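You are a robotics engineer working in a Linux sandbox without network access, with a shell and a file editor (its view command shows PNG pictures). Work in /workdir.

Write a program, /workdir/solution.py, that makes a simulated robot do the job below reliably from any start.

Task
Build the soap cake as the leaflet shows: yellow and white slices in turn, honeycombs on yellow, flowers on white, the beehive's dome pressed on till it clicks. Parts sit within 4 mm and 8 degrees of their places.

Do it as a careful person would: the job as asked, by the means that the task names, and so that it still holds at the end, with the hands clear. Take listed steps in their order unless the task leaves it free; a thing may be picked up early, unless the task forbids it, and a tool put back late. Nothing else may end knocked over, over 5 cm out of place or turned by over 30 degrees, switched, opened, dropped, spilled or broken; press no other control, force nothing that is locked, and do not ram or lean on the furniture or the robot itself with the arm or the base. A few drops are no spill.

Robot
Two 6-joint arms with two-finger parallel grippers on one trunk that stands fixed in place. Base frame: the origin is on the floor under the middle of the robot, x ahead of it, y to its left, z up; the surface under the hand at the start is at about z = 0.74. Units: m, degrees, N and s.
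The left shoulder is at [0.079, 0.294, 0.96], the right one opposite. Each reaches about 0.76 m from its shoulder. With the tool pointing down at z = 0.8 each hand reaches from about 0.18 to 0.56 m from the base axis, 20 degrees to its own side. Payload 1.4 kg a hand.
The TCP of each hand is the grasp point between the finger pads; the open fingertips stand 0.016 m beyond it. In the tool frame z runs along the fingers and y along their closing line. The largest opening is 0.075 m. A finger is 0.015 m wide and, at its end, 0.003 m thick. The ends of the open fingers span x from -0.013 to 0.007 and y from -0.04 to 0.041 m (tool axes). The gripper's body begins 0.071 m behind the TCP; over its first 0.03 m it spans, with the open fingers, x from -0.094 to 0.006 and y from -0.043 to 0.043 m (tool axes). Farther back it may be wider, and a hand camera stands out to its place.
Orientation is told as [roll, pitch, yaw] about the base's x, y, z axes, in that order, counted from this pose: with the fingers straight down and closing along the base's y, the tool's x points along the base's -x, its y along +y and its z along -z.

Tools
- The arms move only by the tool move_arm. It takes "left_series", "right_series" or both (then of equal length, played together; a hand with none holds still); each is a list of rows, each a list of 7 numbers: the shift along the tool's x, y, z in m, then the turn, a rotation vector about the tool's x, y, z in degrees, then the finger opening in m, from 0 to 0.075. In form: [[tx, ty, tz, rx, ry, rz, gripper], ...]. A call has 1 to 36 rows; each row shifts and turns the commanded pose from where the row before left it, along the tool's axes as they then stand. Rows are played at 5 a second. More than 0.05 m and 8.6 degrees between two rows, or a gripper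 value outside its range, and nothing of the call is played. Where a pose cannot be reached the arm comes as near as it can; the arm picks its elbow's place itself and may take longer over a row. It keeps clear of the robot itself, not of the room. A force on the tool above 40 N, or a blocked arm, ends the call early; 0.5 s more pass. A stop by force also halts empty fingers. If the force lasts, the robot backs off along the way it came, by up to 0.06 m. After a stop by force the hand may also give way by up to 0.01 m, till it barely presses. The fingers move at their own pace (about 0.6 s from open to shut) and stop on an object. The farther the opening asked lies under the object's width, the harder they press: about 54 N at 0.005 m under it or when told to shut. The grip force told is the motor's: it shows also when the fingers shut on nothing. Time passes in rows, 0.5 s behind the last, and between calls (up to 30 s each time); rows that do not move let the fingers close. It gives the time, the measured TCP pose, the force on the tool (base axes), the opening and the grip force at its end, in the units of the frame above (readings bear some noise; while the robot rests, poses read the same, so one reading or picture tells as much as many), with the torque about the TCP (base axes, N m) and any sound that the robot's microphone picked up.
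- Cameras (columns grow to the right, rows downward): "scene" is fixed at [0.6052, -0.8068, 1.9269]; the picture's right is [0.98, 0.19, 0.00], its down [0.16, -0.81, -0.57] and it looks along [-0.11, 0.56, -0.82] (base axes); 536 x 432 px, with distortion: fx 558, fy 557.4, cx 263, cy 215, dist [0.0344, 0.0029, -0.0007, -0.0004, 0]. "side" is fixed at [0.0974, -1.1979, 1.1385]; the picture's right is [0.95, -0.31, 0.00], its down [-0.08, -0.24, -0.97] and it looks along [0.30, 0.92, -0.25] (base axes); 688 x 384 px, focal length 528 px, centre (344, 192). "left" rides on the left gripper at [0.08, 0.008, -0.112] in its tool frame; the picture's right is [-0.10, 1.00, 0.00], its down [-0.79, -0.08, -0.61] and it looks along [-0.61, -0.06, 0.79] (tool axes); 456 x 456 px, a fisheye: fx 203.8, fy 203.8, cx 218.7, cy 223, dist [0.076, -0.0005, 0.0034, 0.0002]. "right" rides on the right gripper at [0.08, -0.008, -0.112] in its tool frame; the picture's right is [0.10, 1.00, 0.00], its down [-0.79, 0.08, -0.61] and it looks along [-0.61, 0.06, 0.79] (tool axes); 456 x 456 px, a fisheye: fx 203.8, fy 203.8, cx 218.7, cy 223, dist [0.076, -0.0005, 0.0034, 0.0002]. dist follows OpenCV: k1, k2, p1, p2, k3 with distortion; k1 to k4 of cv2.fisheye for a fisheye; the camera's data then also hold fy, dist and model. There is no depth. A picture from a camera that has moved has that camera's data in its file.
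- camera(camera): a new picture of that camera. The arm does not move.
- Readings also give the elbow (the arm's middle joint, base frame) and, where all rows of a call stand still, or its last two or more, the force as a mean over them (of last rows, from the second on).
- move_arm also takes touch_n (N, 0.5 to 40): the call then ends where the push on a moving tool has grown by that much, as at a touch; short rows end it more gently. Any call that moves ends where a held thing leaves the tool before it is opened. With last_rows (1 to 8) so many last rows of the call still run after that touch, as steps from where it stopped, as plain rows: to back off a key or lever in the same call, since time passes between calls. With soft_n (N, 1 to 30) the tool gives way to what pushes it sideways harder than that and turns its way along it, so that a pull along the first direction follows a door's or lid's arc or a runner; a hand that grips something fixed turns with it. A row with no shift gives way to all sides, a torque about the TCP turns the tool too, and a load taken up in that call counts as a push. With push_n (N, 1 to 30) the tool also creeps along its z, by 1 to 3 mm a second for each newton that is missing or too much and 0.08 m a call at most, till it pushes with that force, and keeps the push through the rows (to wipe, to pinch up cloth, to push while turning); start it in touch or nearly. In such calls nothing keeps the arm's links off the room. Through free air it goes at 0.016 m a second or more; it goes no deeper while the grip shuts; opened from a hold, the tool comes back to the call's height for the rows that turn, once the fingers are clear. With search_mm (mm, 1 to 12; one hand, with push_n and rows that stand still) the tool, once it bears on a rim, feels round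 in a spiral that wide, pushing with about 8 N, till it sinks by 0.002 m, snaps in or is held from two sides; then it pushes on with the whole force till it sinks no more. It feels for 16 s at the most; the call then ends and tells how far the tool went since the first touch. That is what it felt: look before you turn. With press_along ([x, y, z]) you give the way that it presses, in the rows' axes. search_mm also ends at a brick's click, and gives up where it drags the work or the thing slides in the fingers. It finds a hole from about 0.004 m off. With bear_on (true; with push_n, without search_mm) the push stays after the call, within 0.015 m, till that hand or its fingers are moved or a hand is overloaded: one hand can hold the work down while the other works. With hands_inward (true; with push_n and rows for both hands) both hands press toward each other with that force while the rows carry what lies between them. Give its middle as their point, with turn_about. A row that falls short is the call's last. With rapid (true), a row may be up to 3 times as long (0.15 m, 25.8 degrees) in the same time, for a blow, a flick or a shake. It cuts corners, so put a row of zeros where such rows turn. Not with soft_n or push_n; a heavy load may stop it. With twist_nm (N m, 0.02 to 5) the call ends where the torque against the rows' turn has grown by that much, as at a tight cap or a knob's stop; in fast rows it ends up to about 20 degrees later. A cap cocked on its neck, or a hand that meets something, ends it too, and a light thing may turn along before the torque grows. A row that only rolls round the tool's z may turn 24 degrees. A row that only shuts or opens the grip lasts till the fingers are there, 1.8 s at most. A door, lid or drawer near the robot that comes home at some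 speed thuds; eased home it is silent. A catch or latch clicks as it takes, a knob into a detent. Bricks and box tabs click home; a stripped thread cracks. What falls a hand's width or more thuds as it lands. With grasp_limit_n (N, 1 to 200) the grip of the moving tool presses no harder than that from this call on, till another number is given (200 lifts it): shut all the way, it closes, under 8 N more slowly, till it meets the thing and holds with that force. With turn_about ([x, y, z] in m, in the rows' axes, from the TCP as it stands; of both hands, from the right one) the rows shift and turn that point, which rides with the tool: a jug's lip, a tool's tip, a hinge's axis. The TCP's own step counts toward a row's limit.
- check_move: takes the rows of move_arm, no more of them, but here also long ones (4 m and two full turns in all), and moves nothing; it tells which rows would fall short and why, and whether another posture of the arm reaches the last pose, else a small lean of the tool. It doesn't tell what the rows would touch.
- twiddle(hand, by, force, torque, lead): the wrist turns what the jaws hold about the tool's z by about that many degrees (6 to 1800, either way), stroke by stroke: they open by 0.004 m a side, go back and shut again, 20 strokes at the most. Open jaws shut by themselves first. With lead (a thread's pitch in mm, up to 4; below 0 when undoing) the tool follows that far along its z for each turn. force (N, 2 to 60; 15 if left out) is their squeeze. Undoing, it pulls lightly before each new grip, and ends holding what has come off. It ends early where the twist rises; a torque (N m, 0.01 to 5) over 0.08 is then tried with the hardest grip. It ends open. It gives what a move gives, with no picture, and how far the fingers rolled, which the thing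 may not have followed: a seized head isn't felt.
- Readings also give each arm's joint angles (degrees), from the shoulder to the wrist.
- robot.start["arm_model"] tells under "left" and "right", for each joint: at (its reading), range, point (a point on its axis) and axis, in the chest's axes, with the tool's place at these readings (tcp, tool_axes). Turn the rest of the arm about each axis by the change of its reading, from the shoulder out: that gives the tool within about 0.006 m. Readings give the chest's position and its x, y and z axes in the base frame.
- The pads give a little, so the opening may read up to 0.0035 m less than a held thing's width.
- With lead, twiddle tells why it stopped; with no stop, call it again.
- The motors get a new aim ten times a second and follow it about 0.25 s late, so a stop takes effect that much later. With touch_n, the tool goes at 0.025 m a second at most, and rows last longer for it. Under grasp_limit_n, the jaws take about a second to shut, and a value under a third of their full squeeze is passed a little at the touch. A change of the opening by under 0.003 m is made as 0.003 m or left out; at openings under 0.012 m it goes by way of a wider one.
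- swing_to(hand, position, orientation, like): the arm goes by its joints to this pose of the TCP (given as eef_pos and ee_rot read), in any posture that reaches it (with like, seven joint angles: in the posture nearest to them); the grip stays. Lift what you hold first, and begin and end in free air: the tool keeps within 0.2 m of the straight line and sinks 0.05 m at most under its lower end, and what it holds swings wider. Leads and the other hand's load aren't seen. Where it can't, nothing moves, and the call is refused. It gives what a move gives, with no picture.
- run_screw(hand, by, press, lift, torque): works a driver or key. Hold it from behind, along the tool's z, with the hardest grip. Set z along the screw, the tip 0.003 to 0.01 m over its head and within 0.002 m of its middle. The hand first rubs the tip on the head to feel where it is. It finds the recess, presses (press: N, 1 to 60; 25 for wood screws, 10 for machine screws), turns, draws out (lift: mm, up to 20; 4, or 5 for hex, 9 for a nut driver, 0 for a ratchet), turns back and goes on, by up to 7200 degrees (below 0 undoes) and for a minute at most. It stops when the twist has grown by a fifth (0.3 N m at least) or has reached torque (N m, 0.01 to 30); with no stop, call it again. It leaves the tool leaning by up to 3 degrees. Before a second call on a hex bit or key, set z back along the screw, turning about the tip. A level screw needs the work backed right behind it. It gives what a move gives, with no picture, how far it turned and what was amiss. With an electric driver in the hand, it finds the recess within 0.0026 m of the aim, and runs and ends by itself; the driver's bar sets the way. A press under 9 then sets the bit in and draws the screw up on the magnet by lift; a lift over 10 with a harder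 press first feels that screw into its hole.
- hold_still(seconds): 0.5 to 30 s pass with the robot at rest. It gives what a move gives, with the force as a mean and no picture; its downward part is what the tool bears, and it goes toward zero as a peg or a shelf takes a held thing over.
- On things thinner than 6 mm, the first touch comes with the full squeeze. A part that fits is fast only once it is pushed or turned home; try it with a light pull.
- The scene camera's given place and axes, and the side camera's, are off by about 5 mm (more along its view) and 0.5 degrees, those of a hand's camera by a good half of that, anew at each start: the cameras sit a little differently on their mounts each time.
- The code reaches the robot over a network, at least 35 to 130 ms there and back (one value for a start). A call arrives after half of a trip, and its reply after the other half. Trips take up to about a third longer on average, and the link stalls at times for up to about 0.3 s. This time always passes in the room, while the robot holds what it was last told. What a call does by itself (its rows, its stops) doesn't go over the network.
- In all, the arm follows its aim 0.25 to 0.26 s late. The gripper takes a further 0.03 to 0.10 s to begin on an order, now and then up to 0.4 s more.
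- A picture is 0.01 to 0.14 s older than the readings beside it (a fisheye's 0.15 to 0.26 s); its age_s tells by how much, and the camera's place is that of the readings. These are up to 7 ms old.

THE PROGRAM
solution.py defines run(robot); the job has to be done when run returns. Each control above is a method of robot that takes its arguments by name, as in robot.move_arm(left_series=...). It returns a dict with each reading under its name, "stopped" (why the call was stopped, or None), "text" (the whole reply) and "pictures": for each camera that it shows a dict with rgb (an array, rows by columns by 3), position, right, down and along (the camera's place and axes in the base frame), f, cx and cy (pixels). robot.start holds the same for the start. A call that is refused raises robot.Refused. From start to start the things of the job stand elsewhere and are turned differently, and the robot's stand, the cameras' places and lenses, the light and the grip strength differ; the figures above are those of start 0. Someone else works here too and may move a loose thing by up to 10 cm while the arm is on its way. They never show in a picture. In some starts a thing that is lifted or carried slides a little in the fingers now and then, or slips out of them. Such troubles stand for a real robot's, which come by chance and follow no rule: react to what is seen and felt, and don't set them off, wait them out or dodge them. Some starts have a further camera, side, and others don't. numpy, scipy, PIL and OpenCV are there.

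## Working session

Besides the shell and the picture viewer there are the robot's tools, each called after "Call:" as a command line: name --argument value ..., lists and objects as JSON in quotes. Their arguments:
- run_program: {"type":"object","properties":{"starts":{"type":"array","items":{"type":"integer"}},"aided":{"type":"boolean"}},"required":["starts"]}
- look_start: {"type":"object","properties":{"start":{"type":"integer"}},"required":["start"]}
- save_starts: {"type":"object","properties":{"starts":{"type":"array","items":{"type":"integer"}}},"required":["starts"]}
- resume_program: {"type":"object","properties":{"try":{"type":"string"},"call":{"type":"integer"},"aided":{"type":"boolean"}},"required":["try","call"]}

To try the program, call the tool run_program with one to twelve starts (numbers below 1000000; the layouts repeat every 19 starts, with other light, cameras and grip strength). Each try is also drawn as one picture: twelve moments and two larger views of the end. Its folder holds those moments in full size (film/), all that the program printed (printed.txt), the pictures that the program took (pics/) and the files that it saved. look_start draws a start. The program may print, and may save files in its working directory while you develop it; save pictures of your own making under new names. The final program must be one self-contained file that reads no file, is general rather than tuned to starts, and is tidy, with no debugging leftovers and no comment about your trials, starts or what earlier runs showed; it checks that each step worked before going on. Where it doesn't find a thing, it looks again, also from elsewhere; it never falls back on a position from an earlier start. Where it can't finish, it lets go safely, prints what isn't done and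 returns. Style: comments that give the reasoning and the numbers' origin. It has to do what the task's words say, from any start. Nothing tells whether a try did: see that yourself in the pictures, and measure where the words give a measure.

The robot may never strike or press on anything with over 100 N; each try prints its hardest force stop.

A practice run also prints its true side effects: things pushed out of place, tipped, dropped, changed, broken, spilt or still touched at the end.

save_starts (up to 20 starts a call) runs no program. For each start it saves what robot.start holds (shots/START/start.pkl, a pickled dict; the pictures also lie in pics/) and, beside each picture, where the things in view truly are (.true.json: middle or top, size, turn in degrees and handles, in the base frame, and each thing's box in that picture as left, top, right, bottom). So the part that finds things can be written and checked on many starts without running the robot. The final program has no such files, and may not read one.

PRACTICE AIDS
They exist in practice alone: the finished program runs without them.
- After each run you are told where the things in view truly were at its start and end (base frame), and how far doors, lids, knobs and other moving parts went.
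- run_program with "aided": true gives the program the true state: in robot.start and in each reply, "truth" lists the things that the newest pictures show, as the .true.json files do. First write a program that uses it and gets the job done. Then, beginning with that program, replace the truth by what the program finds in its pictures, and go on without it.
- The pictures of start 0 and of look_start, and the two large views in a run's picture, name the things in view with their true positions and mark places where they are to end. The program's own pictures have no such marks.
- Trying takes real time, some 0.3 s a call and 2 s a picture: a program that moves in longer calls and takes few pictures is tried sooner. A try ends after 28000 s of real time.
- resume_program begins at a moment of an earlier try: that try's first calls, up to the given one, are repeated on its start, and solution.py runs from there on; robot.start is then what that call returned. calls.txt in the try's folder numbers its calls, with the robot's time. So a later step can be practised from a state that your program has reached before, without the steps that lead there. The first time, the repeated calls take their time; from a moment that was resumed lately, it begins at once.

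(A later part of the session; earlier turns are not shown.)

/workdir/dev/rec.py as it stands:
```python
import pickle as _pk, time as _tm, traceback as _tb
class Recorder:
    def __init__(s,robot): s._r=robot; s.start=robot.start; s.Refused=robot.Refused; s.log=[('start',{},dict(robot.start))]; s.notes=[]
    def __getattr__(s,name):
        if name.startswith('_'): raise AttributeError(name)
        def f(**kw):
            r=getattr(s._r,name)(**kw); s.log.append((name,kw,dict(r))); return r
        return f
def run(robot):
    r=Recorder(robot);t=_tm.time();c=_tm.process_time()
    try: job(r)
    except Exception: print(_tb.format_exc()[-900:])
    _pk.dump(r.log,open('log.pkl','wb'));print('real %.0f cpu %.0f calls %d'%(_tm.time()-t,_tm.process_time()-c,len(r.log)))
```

```bash
cd /workdir && ls -la . src dev runs && wc -l src/*.py && cat mk.sh
```

```text
.:
total 88
drwxr-xr-x  9 agent agent  4096 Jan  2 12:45 .
drwxr-xr-x 22 root  root   4096 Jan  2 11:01 ..
drwxr-xr-x  2 agent agent  4096 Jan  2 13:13 dev
-rwxr-xr-x  1 agent agent   343 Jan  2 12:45 mk.sh
drwxr-xr-x  2 agent agent  4096 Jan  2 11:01 pics
drwxr-xr-x 21 agent agent  4096 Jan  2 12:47 runs
drwxr-xr-x 21 agent agent  4096 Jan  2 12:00 shots
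-rw-r--r--  1 agent agent 39618 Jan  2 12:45 solution.py
drwxr-xr-x  2 agent agent  4096 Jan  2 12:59 src
drwxr-xr-x  3 agent agent  4096 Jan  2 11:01 start0
-rw-r--r--  1 agent agent   726 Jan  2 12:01 tab.py
drwxr-xr-x  2 agent agent  4096 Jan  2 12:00 v

dev:
total 238672
drwxr-xr-x 2 agent agent      4096 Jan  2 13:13 .
drwxr-xr-x 9 agent agent      4096 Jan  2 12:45 ..
-rw-r--r-- 1 agent agent      1097 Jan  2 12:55 G1.pkl
-rw-r--r-- 1 agent agent      2020 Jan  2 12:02 base0.py
-rw-r--r-- 1 agent agent      3696 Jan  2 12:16 base1.py
-rw-r--r-- 1 agent agent    219906 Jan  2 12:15 cal0.pkl
-rw-r--r-- 1 agent agent 143131312 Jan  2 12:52 calib.pkl
-rw-r--r-- 1 agent agent      2425 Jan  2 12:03 cam.py
-rw-r--r-- 1 agent agent      2775 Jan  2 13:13 core.py
-rw-r--r-- 1 agent agent      1323 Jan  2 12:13 e0.py
-rw-r--r-- 1 agent agent      3553 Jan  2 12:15 e1.py
-rw-r--r-- 1 agent agent      2205 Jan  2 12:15 e2.py
-rw-r--r-- 1 agent agent      1631 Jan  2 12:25 e3.py
-rw-r--r-- 1 agent agent       578 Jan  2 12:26 e4.py
-rw-r--r-- 1 agent agent      1023 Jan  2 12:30 e5.py
-rw-r--r-- 1 agent agent      1230 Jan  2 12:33 e6.py
-rw-r--r-- 1 agent agent      1749 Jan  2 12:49 f1.py
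-rw-r--r-- 1 agent agent       856 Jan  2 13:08 f10.py
-rw-r--r-- 1 agent agent      1482 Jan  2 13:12 f11.py
-rw-r--r-- 1 agent agent      1350 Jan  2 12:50 f2.py
-rw-r--r-- 1 agent agent      1283 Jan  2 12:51 f3.py
-rw-r--r-- 1 agent agent       915 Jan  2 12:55 f4.py
-rw-r--r-- 1 agent agent       645 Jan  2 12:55 f5.py
-rw-r--r-- 1 agent agent      1813 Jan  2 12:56 f6.py
-rw-r--r-- 1 agent agent      1241 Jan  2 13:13 f7.py
-rw-r--r-- 1 agent agent       637 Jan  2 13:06 f8.py
-rw-r--r-- 1 agent agent       874 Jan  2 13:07 f9.py
-rw-r--r-- 1 agent agent  11240057 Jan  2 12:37 fits5.pkl
-rw-r--r-- 1 agent agent      1231 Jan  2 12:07 k0.py
-rw-r--r-- 1 agent agent      1610 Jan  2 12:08 kin.py
-rw-r--r-- 1 agent agent       710 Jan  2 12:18 ld.py
-rw-r--r-- 1 agent agent      2033 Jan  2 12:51 parfit.py
-rw-r--r-- 1 agent agent       956 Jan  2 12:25 plot.py
-rw-r--r-- 1 agent agent       679 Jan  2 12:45 rec.py
-rw-r--r-- 1 agent agent       216 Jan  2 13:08 setg.py
-rw-r--r-- 1 agent agent  89655971 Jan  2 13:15 surv.pkl
-rw-r--r-- 1 agent agent       742 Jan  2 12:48 t1.py
-rw-r--r-- 1 agent agent       877 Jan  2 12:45 x_survey.py

runs:
total 84
drwxr-xr-x 21 agent agent 4096 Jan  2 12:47 .
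drwxr-xr-x  9 agent agent 4096 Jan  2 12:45 ..
drwxr-xr-x  4 agent agent 4096 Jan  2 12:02 002_start0
drwxr-xr-x  4 agent agent 4096 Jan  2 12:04 003_start0
drwxr-xr-x  4 agent agent 4096 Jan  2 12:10 004_start0
drwxr-xr-x  4 agent agent 4096 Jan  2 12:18 005_start5
drwxr-xr-x  4 agent agent 4096 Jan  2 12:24 006_start3
drwxr-xr-x  4 agent agent 4096 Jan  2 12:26 007_start8
drwxr-xr-x  4 agent agent 4096 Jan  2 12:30 008_start8
drwxr-xr-x  4 agent agent 4096 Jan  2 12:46 009_start1
drwxr-xr-x  4 agent agent 4096 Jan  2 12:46 009_start8
drwxr-xr-x  4 agent agent 4096 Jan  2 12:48 010_start0
drwxr-xr-x  4 agent agent 4096 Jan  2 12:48 010_start10
drwxr-xr-x  4 agent agent 4096 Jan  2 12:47 010_start12
drwxr-xr-x  4 agent agent 4096 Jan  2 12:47 010_start14
drwxr-xr-x  4 agent agent 4096 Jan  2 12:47 010_start16
drwxr-xr-x  4 agent agent 4096 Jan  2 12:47 010_start17
drwxr-xr-x  4 agent agent 4096 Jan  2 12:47 010_start2
drwxr-xr-x  4 agent agent 4096 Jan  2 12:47 010_start3
drwxr-xr-x  4 agent agent 4096 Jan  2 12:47 010_start4
drwxr-xr-x  4 agent agent 4096 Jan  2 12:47 010_start6

src:
total 80
drwxr-xr-x 2 agent agent  4096 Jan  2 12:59 .
drwxr-xr-x 9 agent agent  4096 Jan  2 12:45 ..
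-rw-r--r-- 1 agent agent   452 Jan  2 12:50 00_head.py
-rw-r--r-- 1 agent agent  5733 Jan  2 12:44 10_pose.py
-rw-r--r-- 1 agent agent  6321 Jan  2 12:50 20_shapes.py
-rw-r--r-- 1 agent agent  3749 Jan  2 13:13 22_parts.py
-rw-r--r-- 1 agent agent  2218 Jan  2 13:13 23_kinds.py
-rw-r--r-- 1 agent agent  2449 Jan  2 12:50 24_gripper.py
-rw-r--r-- 1 agent agent 12152 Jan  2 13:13 30_view.py
-rw-r--r-- 1 agent agent  3170 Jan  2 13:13 35_topmap.py
-rw-r--r-- 1 agent agent  7712 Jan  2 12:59 40_belief.py
-rw-r--r-- 1 agent agent  4148 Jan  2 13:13 50_hand.py
-rw-r--r-- 1 agent agent  6940 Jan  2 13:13 60_scene.py
   18 src/00_head.py
  156 src/10_pose.py
  130 src/20_shapes.py
   58 src/22_parts.py
   40 src/23_kinds.py
   52 src/24_gripper.py
  226 src/30_view.py
   53 src/35_topmap.py
  164 src/40_belief.py
   82 src/50_hand.py
  120 src/60_scene.py
 1099 total
#!/bin/bash
# mk.sh [dev files...] : builds solution.py
cd /workdir; cat src/*.py > solution.py
if [ $# -gt 0 ]; then sed -i 's/^def run(robot):/def job(robot):/' solution.py; for f in "$@"; do cat dev/$f >> solution.py; done; cat dev/rec.py >> solution.py; fi
python -c "import ast;ast.parse(open('solution.py').read())" && wc -l solution.py
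```

```bash
cd /workdir && cat src/00_head.py src/10_pose.py src/20_shapes.py src/22_parts.py src/23_kinds.py src/24_gripper.py
```

```text
"""Build the soap cake."""
import functools
import itertools

import cv2
import numpy as np
from scipy.linalg import block_diag
from scipy.spatial import ConvexHull
from scipy.spatial.transform import Rotation

MM = 0.001
DEG = np.pi / 180
UP = np.array([0.0, 0.0, 1.0])
TABLE = 0.74            # height of the table top, from the task
MAT = 6 * MM            # thickness of the two green mats
OPEN = 0.075            # widest opening of the fingers


# ---------------------------------------------------------------------------------------------
# Poses are 4 x 4 matrices. A twist is a small turn (rad) and a shift (m) of a named point.
# ---------------------------------------------------------------------------------------------

def turn(vector):
    return cv2.Rodrigues(np.asarray(vector, float))[0]


def pose(position=(0, 0, 0), rotation=np.eye(3)):
    result = np.eye(4)
    result[:3, :3], result[:3, 3] = rotation, position
    return result


def flat_pose(position, yaw=0.0):
    return pose(position, turn(UP * yaw))


def inverse(frame):
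    return pose(-frame[:3, :3].T @ frame[:3, 3], frame[:3, :3].T)


def carry(frame, points):
    return np.asarray(points) @ frame[:3, :3].T + frame[:3, 3]


def shifted(frame, shift):
    return pose(frame[:3, 3] + shift, frame[:3, :3])


def nudged(frame, twist):
    return pose(frame[:3, 3] + twist[3:], turn(twist[:3]) @ frame[:3, :3])


def twist_between(start, end):
    rotation = Rotation.from_matrix(end[:3, :3] @ start[:3, :3].T)
    return np.r_[rotation.as_rotvec(), end[:3, 3] - start[:3, 3]]


def squared(axes):
    """The rotation nearest to three rounded axes."""
    left, _, right = np.linalg.svd(np.array(axes, float).T)
    return left @ right


def spread(degrees, millimetres):
    """Covariance of a twist, from one deviation or three for its turn and for its shift."""
    return np.diag(np.r_[np.ones(3) * degrees * DEG, np.ones(3) * millimetres * MM] ** 2)


def lever(offset):
    """Matrix that tells a twist at a point that lies `offset` farther on."""
    result = np.eye(6)
    result[3:, :3] = np.cross(np.eye(3), offset).T
    return result


def twist_axes(rotation):
    """Matrix that tells a twist, given in these axes, in the outer axes."""
    return np.kron(np.eye(2), rotation)


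def yaw_of(frame):
    return np.arctan2(frame[1, 0], frame[0, 0])


def lean_of(frame):
    return np.arccos(np.clip(frame[2, 2], -1, 1))


def wrapped(angle, period=2 * np.pi):
    return (angle + period / 2) % period - period / 2


def length(vectors):
    return np.linalg.norm(vectors, axis=-1)


def unit(vectors):
    return vectors / (length(vectors)[..., None] + 1e-12)


def polar(radius, angles):
    return np.stack([radius * np.cos(angles), radius * np.sin(angles)], -1)


def circle(count, phase=0.0):
    return polar(1.0, phase + np.arange(count) * 2 * np.pi / count)


# ---------------------------------------------------------------------------------------------
# One arm, in a frame at shoulder height over its first axis. The figures are those of
# robot.start["arm_model"] with the upper arm upright, the forearm level and the tool down.
# ---------------------------------------------------------------------------------------------

DOWN = np.diag([-1.0, 1.0, -1.0])
JOINT_POINTS = np.array([[0, 0, 0], [0.02, 0, 0], [0.02, 0, 0.264],
                         [0.265, 0, 0.324], [0.265, 0, 0.25], [0.265, 0, 0.25]])
JOINT_AXES = np.array([[0, 0, 1.0], [0, 1, 0], [0, 1, 0], [0, 1, 0], [-1, 0, 0], [0, 0, -1]])
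TOOL_AT_REST = pose([0.221, 0, 0.0837], DOWN)
WRIST_IN_TOOL = np.array([-0.044, 0, -0.1663])
UPPER_ARM, WRIST_LINK = 0.264, 0.074
FOREARM, FOREARM_BEND = np.hypot(0.245, 0.06), np.arctan2(0.245, 0.06)
# The elbow's lower bound is where the arm is stretched; the others are the joints' ranges.
JOINT_LOW = np.array([-148, -88, -FOREARM_BEND / DEG, -178, -88, -118]) * DEG
JOINT_HIGH = np.array([148, 118, 85, -2, 88, 118]) * DEG


def tool_axes(heading, tilt):
    """Fingers that close level and lean from straight down by `tilt` toward `heading`."""
    return turn(UP * heading) @ turn([0, -tilt, 0]) @ DOWN


def forward(angles):
    """Tool pose, and a point and the direction of each joint's axis."""
    frame, points, axes = np.eye(4), [], []
    for point, axis, angle in zip(JOINT_POINTS, JOINT_AXES, angles):
        points.append(carry(frame, point))
        axes.append(frame[:3, :3] @ axis)
        rotation = turn(axis * angle)
        frame = frame @ pose(point - rotation @ point, rotation)
    return frame @ TOOL_AT_REST, np.array(points), np.array(axes)


def joint_twists(points, axes, at):
    return np.vstack([axes.T, np.cross(axes, at - points).T])


def backward(tool):
    """Joint angles for a tool pose; beyond the arm's length, those of the stretched arm. The last
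    two axes meet in the wrist point, which lies in the plane of the three parallel joints."""
    wrist = carry(tool, WRIST_IN_TOOL)
    swivel = np.arctan2(wrist[1], wrist[0])
    rest = turn(-UP * swivel) @ tool[:3, :3] @ DOWN
    pitch = np.arctan2(rest[0, 2], rest[2, 2])
    bend, roll = np.arcsin(np.clip(rest[1, 2], -1, 1)), -np.arctan2(rest[1, 0], rest[1, 1])
    out = np.hypot(*wrist[:2]) + WRIST_LINK * np.sin(pitch) - JOINT_POINTS[1, 0]
    high = wrist[2] + WRIST_LINK * np.cos(pitch)
    cosine = (out ** 2 + high ** 2 - UPPER_ARM ** 2 - FOREARM ** 2) / (2 * UPPER_ARM * FOREARM)
    cosine = min(max(cosine, -1), 1)
    fold = np.arccos(cosine)
    shoulder = np.arctan2(out, high) - np.arctan2(FOREARM * np.sin(fold),
                                                  UPPER_ARM + FOREARM * cosine)
    elbow = fold - FOREARM_BEND
    return np.array([swivel, shoulder, elbow, pitch - shoulder - elbow, bend, roll])


def weight_torques(tool, points, axes):
    """Rough gravity torque (N m) at each joint; only its course over postures matters."""
    middles = [points[1:3].mean(0), points[2:4].mean(0), points[4] + 0.05 * tool[:3, 2]]
    torques = np.zeros(6)
    for middle, weight, last in zip(middles, (14.0, 10.0, 10.0), (2, 3, 5)):
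        torques[:last] += (axes[:last] * np.cross(middle - points[:last], -UP * weight)).sum(1)
    return torques


# ---------------------------------------------------------------------------------------------
# Shapes: the edges that a camera sees, and convex blocks that hide things and take up room.
# ---------------------------------------------------------------------------------------------

PLANES = 16     # every block is kept as this many planes, so that blocks can be stacked


class Blocks:
    """Convex blocks: the planes round each, a ball that holds each, and all their corners."""

    def __init__(self, planes, middles, radii, corners):
        self.planes, self.middles, self.radii, self.corners = planes, middles, radii, corners

    @staticmethod
    def around(point_sets):
        planes, middles, radii = [], [], []
        for points in point_sets:
            faces = np.unique(ConvexHull(points).equations.round(6), axis=0)
            planes.append(faces[np.arange(PLANES) % len(faces)])
            middles.append((points.min(0) + points.max(0)) / 2)
            radii.append(length(points - middles[-1]).max())
        return Blocks(np.array(planes), np.array(middles), np.array(radii), np.vstack(point_sets))

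    @staticmethod
    def joined(groups):
        return Blocks(*(np.concatenate([getattr(group, name) for group in groups])
                        for name in ("planes", "middles", "radii", "corners")))

    def placed(self, frame):
        return Blocks(self.planes @ inverse(frame), carry(frame, self.middles), self.radii,
                      carry(frame, self.corners))

    def hide(self, eye, points, margin):
        """For each point and block: does the block, widened by margin, lie before the point?"""
        hidden = np.zeros((len(points), len(self.radii)), bool)
        sight, far = unit(points - eye), length(points - eye)
        along = sight @ (self.middles - eye).T
        aside = length(self.middles - eye) ** 2 - along ** 2
        near = (aside < (self.radii + margin) ** 2) & (along - self.radii < far[:, None])
        ray, block = np.nonzero(near)
        planes = self.planes[block]
        height = planes[..., :3] @ eye + planes[..., 3] - margin * length(planes[..., :2])
        rate = (planes[..., :3] * sight[ray, None]).sum(-1) + 1e-12
        enters = np.where(rate < 0, -height / rate, 0).max(1)
        leaves = np.where(rate > 0, -height / rate, 9).min(1)
        hidden[ray, block] = enters < np.minimum(leaves, far[ray] - 2 * margin - MM)
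        return hidden

    def clearance(self, points, enough=0.04):
        """Least distance from the points to any block (below zero inside), up to `enough`."""
        rough = length(points[:, None] - self.middles) - self.radii
        point, block = np.nonzero(rough < enough)
        planes = self.planes[block]
        heights = (planes[..., :3] * points[point, None]).sum(-1) + planes[..., 3]
        return heights.max(1).min(initial=enough)


def prism(outline, low, high):
    return np.array([[x, y, z] for x, y in outline for z in (low, high)], float)


class Shape:
    """Edge samples and blocks of one kind of thing. Sizes are given in mm."""
    SPACING = 2.5       # about 3 pixels at the distance of the fingertips
    CREASE = 52 * DEG   # blunter edges show only where they form the outline

    def __init__(self):
        self.samples, self.corners = [], []

    def line(self, start, end, faces=None, need=1, ridge=False, block=-1):
        """An edge between two faces. It shows when at least `need` of them face the camera; with
        need 0, when just one does."""
        start, end = np.asarray(start, float), np.asarray(end, float)
        faces = np.array([UP, -UP] if faces is None else faces)
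        count = int(np.ceil(length(end - start) / self.SPACING))
        for step in range(count):
            point = start + (end - start) * (step + 0.5) / count
            self.samples.append(np.r_[point * MM, (end - start) * MM / count, faces.ravel(),
                                      need, ridge, block])
        return self

    def loft(self, outline, profile, middle=(0, 0), block=None):
        """The outline, scaled and raised along a profile of (scale, height) pairs."""
        rings = np.array([np.c_[outline * scale + middle, np.full(len(outline), height)]
                          for scale, height in profile])
        ahead = np.roll(rings, -1, 1)
        faces = unit(np.cross(ahead[1:] - rings[:-1], rings[1:] - ahead[:-1]))
        own = -1 if block is None else len(self.corners)

        def edge(start, end, left, right):
            sharp = left @ right < np.cos(self.CREASE)
            hollow = np.cross(left, right) @ (end - start) < 0
            if sharp or not hollow and left @ right < 0.9999:
                self.line(start, end, [left, right], sharp * (1 + hollow), block=own)

        for band, corner in itertools.product(range(len(faces)), range(len(outline))):
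            edge(rings[band, corner], rings[band + 1, corner],
                 faces[band, corner - 1], faces[band, corner])
            if band:
                edge(rings[band, corner], ahead[band, corner],
                     faces[band, corner], faces[band - 1, corner])
        if block is not None:
            self.block(block, profile[0][1], profile[-1][1])
        return self

    def lathe(self, profile, count=32):
        widest = max(radius for radius, _ in profile)
        return self.loft(circle(count), profile, block=circle(12) * widest * 1.02)

    def peg(self, radius, foot, top, tip, taper):
        return self.lathe([(radius, foot), (radius, top - taper), (tip, top), (0, top)], 12)

    def mark(self, outline, height, side=1):
        """An outline drawn on a top face (or, with side -1, on a bottom face)."""
        for start, end in zip(outline, np.roll(outline, -1, 0)):
            self.line([*start, height], [*end, height], [UP * side, UP * side], block=0)
        return self

    def block(self, outline, low, high):
        self.corners.append(prism(outline, low, high) * MM)
        return self

    def done(self):
        data = np.array(self.samples)
        self.points, self.steps, self.left, self.right = np.split(data[:, :12], 4, 1)
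        self.need, self.ridge, self.own = data[:, 12], data[:, 13] > 0, data[:, 14].astype(int)
        self.blocks = Blocks.around(self.corners) if self.corners else None
        return self


G = dict(off=3.5, floor=10.0, rim=19.0, rin=88.8, rin0=88.8, rout=100.9, rout0=100.4, rib=15.8, cpr=5.08, cpt=3.17, cph=24.3,
         sx0=-30.9, sx1=23.7, sw0=10.1, sw1=30.4, sh=40.35, pegr=3.05, pegt=1.7, pegh=54.4, hole=3.35,
         hr=17.1, ch=13.45, dot=10.3, dotr=4.35, doth=12.05,
         f0=16.25, f1=15.6, f2=14.5, f3=12.4, fb=1., ft=.7, fz=11.6, fk=0.45, fh=13.4,
         b0=22.1, b1=23.8, bh=13.8, s0=17.1, s1=18.9, s_h=13.8, v0=24.3, v1=26.5, vh=59.9, vs=96.2,
         lw=210., lz=3., lx=139., lh=264., vk=0., spr=2.9, spt=1.9, d0=11.7, d1=13.1, d2=13.4, d3=13.1, d4=11.3, d5=8.4, d6=3.2, dh=19.2)


def barrel(waist, belly, low, high):
    return [(waist + (belly - waist) * np.sin(part * np.pi), low + (high - low) * part)
            for part in (0, 0.2, 0.5, 0.8, 1)]


def make_shapes(g):
    shapes = {}
    shape = Shape().loft(circle(96), [(0, 0), (g['rout0'], 0), (g['rout'], g['rim']), (g['rin'], g['rim']),
                                      (g['rin'], g['floor']), (0, g['floor'])],
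                         block=circle(12) * 102)
    shape.corners[0] = prism(circle(12) * 102, 0, g['floor']) * MM
    shape.peg(g['cpr'], g['floor'], g['cph'], g['cpt'], 6)
    for way in circle(8, np.pi / 8):
        shape.line([*way * 39, g['rib']], [*way * 86, g['rib']], ridge=True, block=0)
    for one, other in zip(circle(12), np.roll(circle(12), 1, 0)):
        shape.block([one * 92, one * 103, other * 92, other * 103], g['floor'], g['rim'])
    shapes['plate'] = shape.done()
    angles = np.linspace(-1, 1, 9) * np.arcsin(g['sw1'] / 85)
    outline = np.vstack([[g['sx0'], -g['sw0']], polar(85, angles) + [g['sx1'] - 85, 0], [g['sx0'], g['sw0']]])
    shapes['slice'] = Shape().loft(outline, [(0, 0), (1, 0), (1, g['sh']), (0, g['sh'])], block=outline).peg(g['pegr'], g['sh'], g['pegh'], g['pegt'], 3).done()
    shape = Shape().loft(circle(6) * g['hr'], [(0, 0), (1, 0), (1, g['ch']), (0, g['ch'])], block=circle(6) * 17)
    for way in circle(6):
        cell = way * g['dot'] + circle(6) * g['dotr']
        for start, end, outward in zip(cell, np.roll(cell, -1, 0), circle(6, np.pi / 6)):
            for side, height in ((1, g['ch']), (-1, g['doth'])):
                shape.line([*start, height], [*end, height], [UP, [*outward * side, 0]], 2, block=0)
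    shapes['comb'] = shape.mark(circle(12) * g['hole'], g['ch']).done()
    outline = circle(48) * np.tile([g[k] for k in 'f0 f1 f2 f3 f2 f1'.split()], 8)[:, None]
    shapes['flower'] = Shape().loft(outline, [(0, 0), (g['fb'], 0), (1, g['fz'] + g['fk'] * (g['f0'] - length(outline))), (g['ft'], g['fh']), (0, g['fh'])], block=circle(8) * 17).mark(circle(12) * g['hole'], g['fh']).done()
    for name, a, b, h in (('big', 'b0', 'b1', 'bh'), ('small', 's0', 's1', 's_h')):
        shapes[name] = Shape().lathe([(0, 0), *barrel(g[a], g[b], 0, g[h]), (0, g[h])]).mark(circle(12) * g['hole'], g[h]).done()
    h = g['vh'] / 4
    shape = Shape()
    for k in range(4):
        shape.lathe([(0, k * h), *barrel(g['v0'] + g['vk'] * (k - 1.5), g['v1'] + g['vk'] * (k - 1.5), k * h, k * h + h)] + [(0, 4 * h)] * (k == 3))
    shape.peg(g['spr'], 4 * h, g['vs'], g['spt'], 3)
    shapes['hive'] = shape.done()
    shapes['dome'] = Shape().lathe([(0, 0)] + [(g[f'd{k}'], z * g['dh']) for k, z in enumerate((0, .15, .35, .55, .75, .9, 1))] + [(0, g['dh'])]).done()
    corners = np.array([(0, -g['lw'], g['lz']), (0, g['lw'], g['lz']), (g['lx'], g['lw'], g['lh']), (g['lx'], -g['lw'], g['lh'])])
    shape = Shape()
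    for start, end in zip(corners, np.roll(corners, 1, 0)):
        shape.line(start, end, block=0)
    shape.corners.append(np.vstack([corners, corners * [1, 1, 0]]) * MM)
    shapes['leaflet'] = shape.done()
    return shapes


SHAPES = make_shapes(G)


class Kind:
    """A kind of thing: how many there are, the turn (degrees) after which one looks the same,
    the outline and height (mm) of its top face, and that face's tint. A tint is the logarithm of
    red over green and of green over blue, less the same for the grey table."""

    def __init__(self, name, count, shape, period, rim, top, tint):
        self.name, self.count, self.shape, self.period = name, count, shape, period * DEG
        self.rim, self.top, self.tint = rim * MM, top * MM, np.array(tint)
        self.inner = length(self.rim).min()

    def likeness(self, tints):
        """From 0 to 1. Glare bleaches a tint down to half; its hue stays within 4 degrees."""
        share = np.clip(tints @ self.tint / (self.tint @ self.tint), 0.55, 1.25)
        off = length(tints - share[..., None] * self.tint) / (0.02 + 0.05 * length(self.tint))
        return np.exp(-0.5 * off ** 2).astype(np.float32)


def traced(corners, count=36):
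    """Points evenly along a polygon."""
    corners = np.vstack([corners, corners[:1]])
    way = np.r_[0, np.cumsum(length(np.diff(corners, axis=0)))]
    at = (np.arange(count) + 0.5) / count * way[-1]
    return np.stack([np.interp(at, way, corners[:, axis]) for axis in (0, 1)], 1)


WEDGE = traced(SHAPES["slice"].corners[0][::2, :2] / MM)
HONEY = (0.33, 0.63)
PLATE = Kind("plate", 1, SHAPES["plate"], 45, circle(64) * 89, 19, (-0.02, -0.02))
YELLOW = Kind("yellow slice", 4, SHAPES["slice"], 360, WEDGE, 40.4, (0.18, 0.82))
WHITE = Kind("white slice", 4, SHAPES["slice"], 360, WEDGE, 40.4, (0.06, 0.12))
HIVE = Kind("hive base", 1, SHAPES["hive"], 0, circle(24) * 25, 60, HONEY)
BIG_RING = Kind("big ring", 1, SHAPES["big"], 0, circle(24) * 23, 14, HONEY)
SMALL_RING = Kind("small ring", 1, SHAPES["small"], 0, circle(24) * 18, 14, HONEY)
DOME = Kind("dome", 1, SHAPES["dome"], 0, circle(24) * 13.5, 11, HONEY)
COMB = Kind("honeycomb", 4, SHAPES["comb"], 60, circle(24) * 15.5, 13.5, (0.33, 0.38))
FLOWER = Kind("flower", 4, SHAPES["flower"], 45, circle(24) * 15, 13, (0.49, -0.09))
LEAFLET = Kind("leaflet", 1, SHAPES["leaflet"], 360, circle(24) * 10, 260, (0.03, 0.05))
KINDS = [PLATE, YELLOW, WHITE, HIVE, BIG_RING, SMALL_RING, DOME, COMB, FLOWER]


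# The gripper, in tool axes and mm: the task's figures, refined with pictures of the own fingers
# and of the other hand. Each cross-section of a finger is (z, x of its back edge, thickness).
FINGER = [(15.0, -4.4, 2.6), (5.0, -14.4, 4.2), (-12.0, -25.9, 7.0), (-40.0, -45.3, 18.7),
          (-52.0, -70.0, 24.0), (-60.0, -97.0, 26.0), (-71.0, -97.0, 26.0)]
FINGER_FRONT = 6.2


@functools.lru_cache(maxsize=None)
def finger_outline(opening):
    """The edges of both fingers that the own camera sees against what lies behind."""
    shape, near = Shape(), FINGER[:4]
    for side in (1, -1):
        corners = ([(back, 0, z) for z, back, _ in near[::-1]] + [(FINGER_FRONT, 0, near[0][0])]
                   + [(FINGER_FRONT, thick, z) for z, _, thick in near])
        corners = [(x, side * (opening / 2 + y), z) for x, y, z in corners]
        for start, end in zip(corners, corners[1:]):
            shape.line(start, end)
    return shape.done()


class Solid:
    """Blocks between pairs of like cross-sections, with points all along their edges."""

    def __init__(self, pairs):
        pairs = [np.array(pair, float) * MM for pair in pairs]
        self.blocks = Blocks.around([np.vstack(pair) for pair in pairs])
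        ends = [(np.vstack([one, other, one]),
                 np.vstack([np.roll(one, 1, 0), np.roll(other, 1, 0), other]))
                for one, other in pairs]
        self.skin = np.vstack([np.linspace(start, end, int(length(end - start) / (7 * MM)) + 2)
                               for starts, stops in ends for start, end in zip(starts, stops)])


def oblong(x_range, y_range, z):
    return [(x_range[i], y_range[j], z) for i, j in ((0, 0), (1, 0), (1, 1), (0, 1))]


@functools.lru_cache(maxsize=None)
def gripper(opening, with_camera=True):
    pairs = []
    for side in (1, -1):
        sections = [oblong((back, FINGER_FRONT), side * (opening / 2 + np.array([0, thick])), z)
                    for z, back, thick in FINGER]
        pairs += zip(sections, sections[1:])
    pairs.append([oblong((-95, 8), (-57, 57), z) for z in (-71, -100)])                 # rails
    pairs.append([oblong((-74, -14), (-30, 30), z) for z in (-100, -200)])              # motor
    if with_camera:
        pairs.append([oblong((66, 104), (-26, 26), z) for z in (-99, -137)])            # camera
        pairs.append([oblong((-14, 70), (-12, 12), z) for z in (-110, -130)])           # its stalk
    return Solid(pairs)
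```

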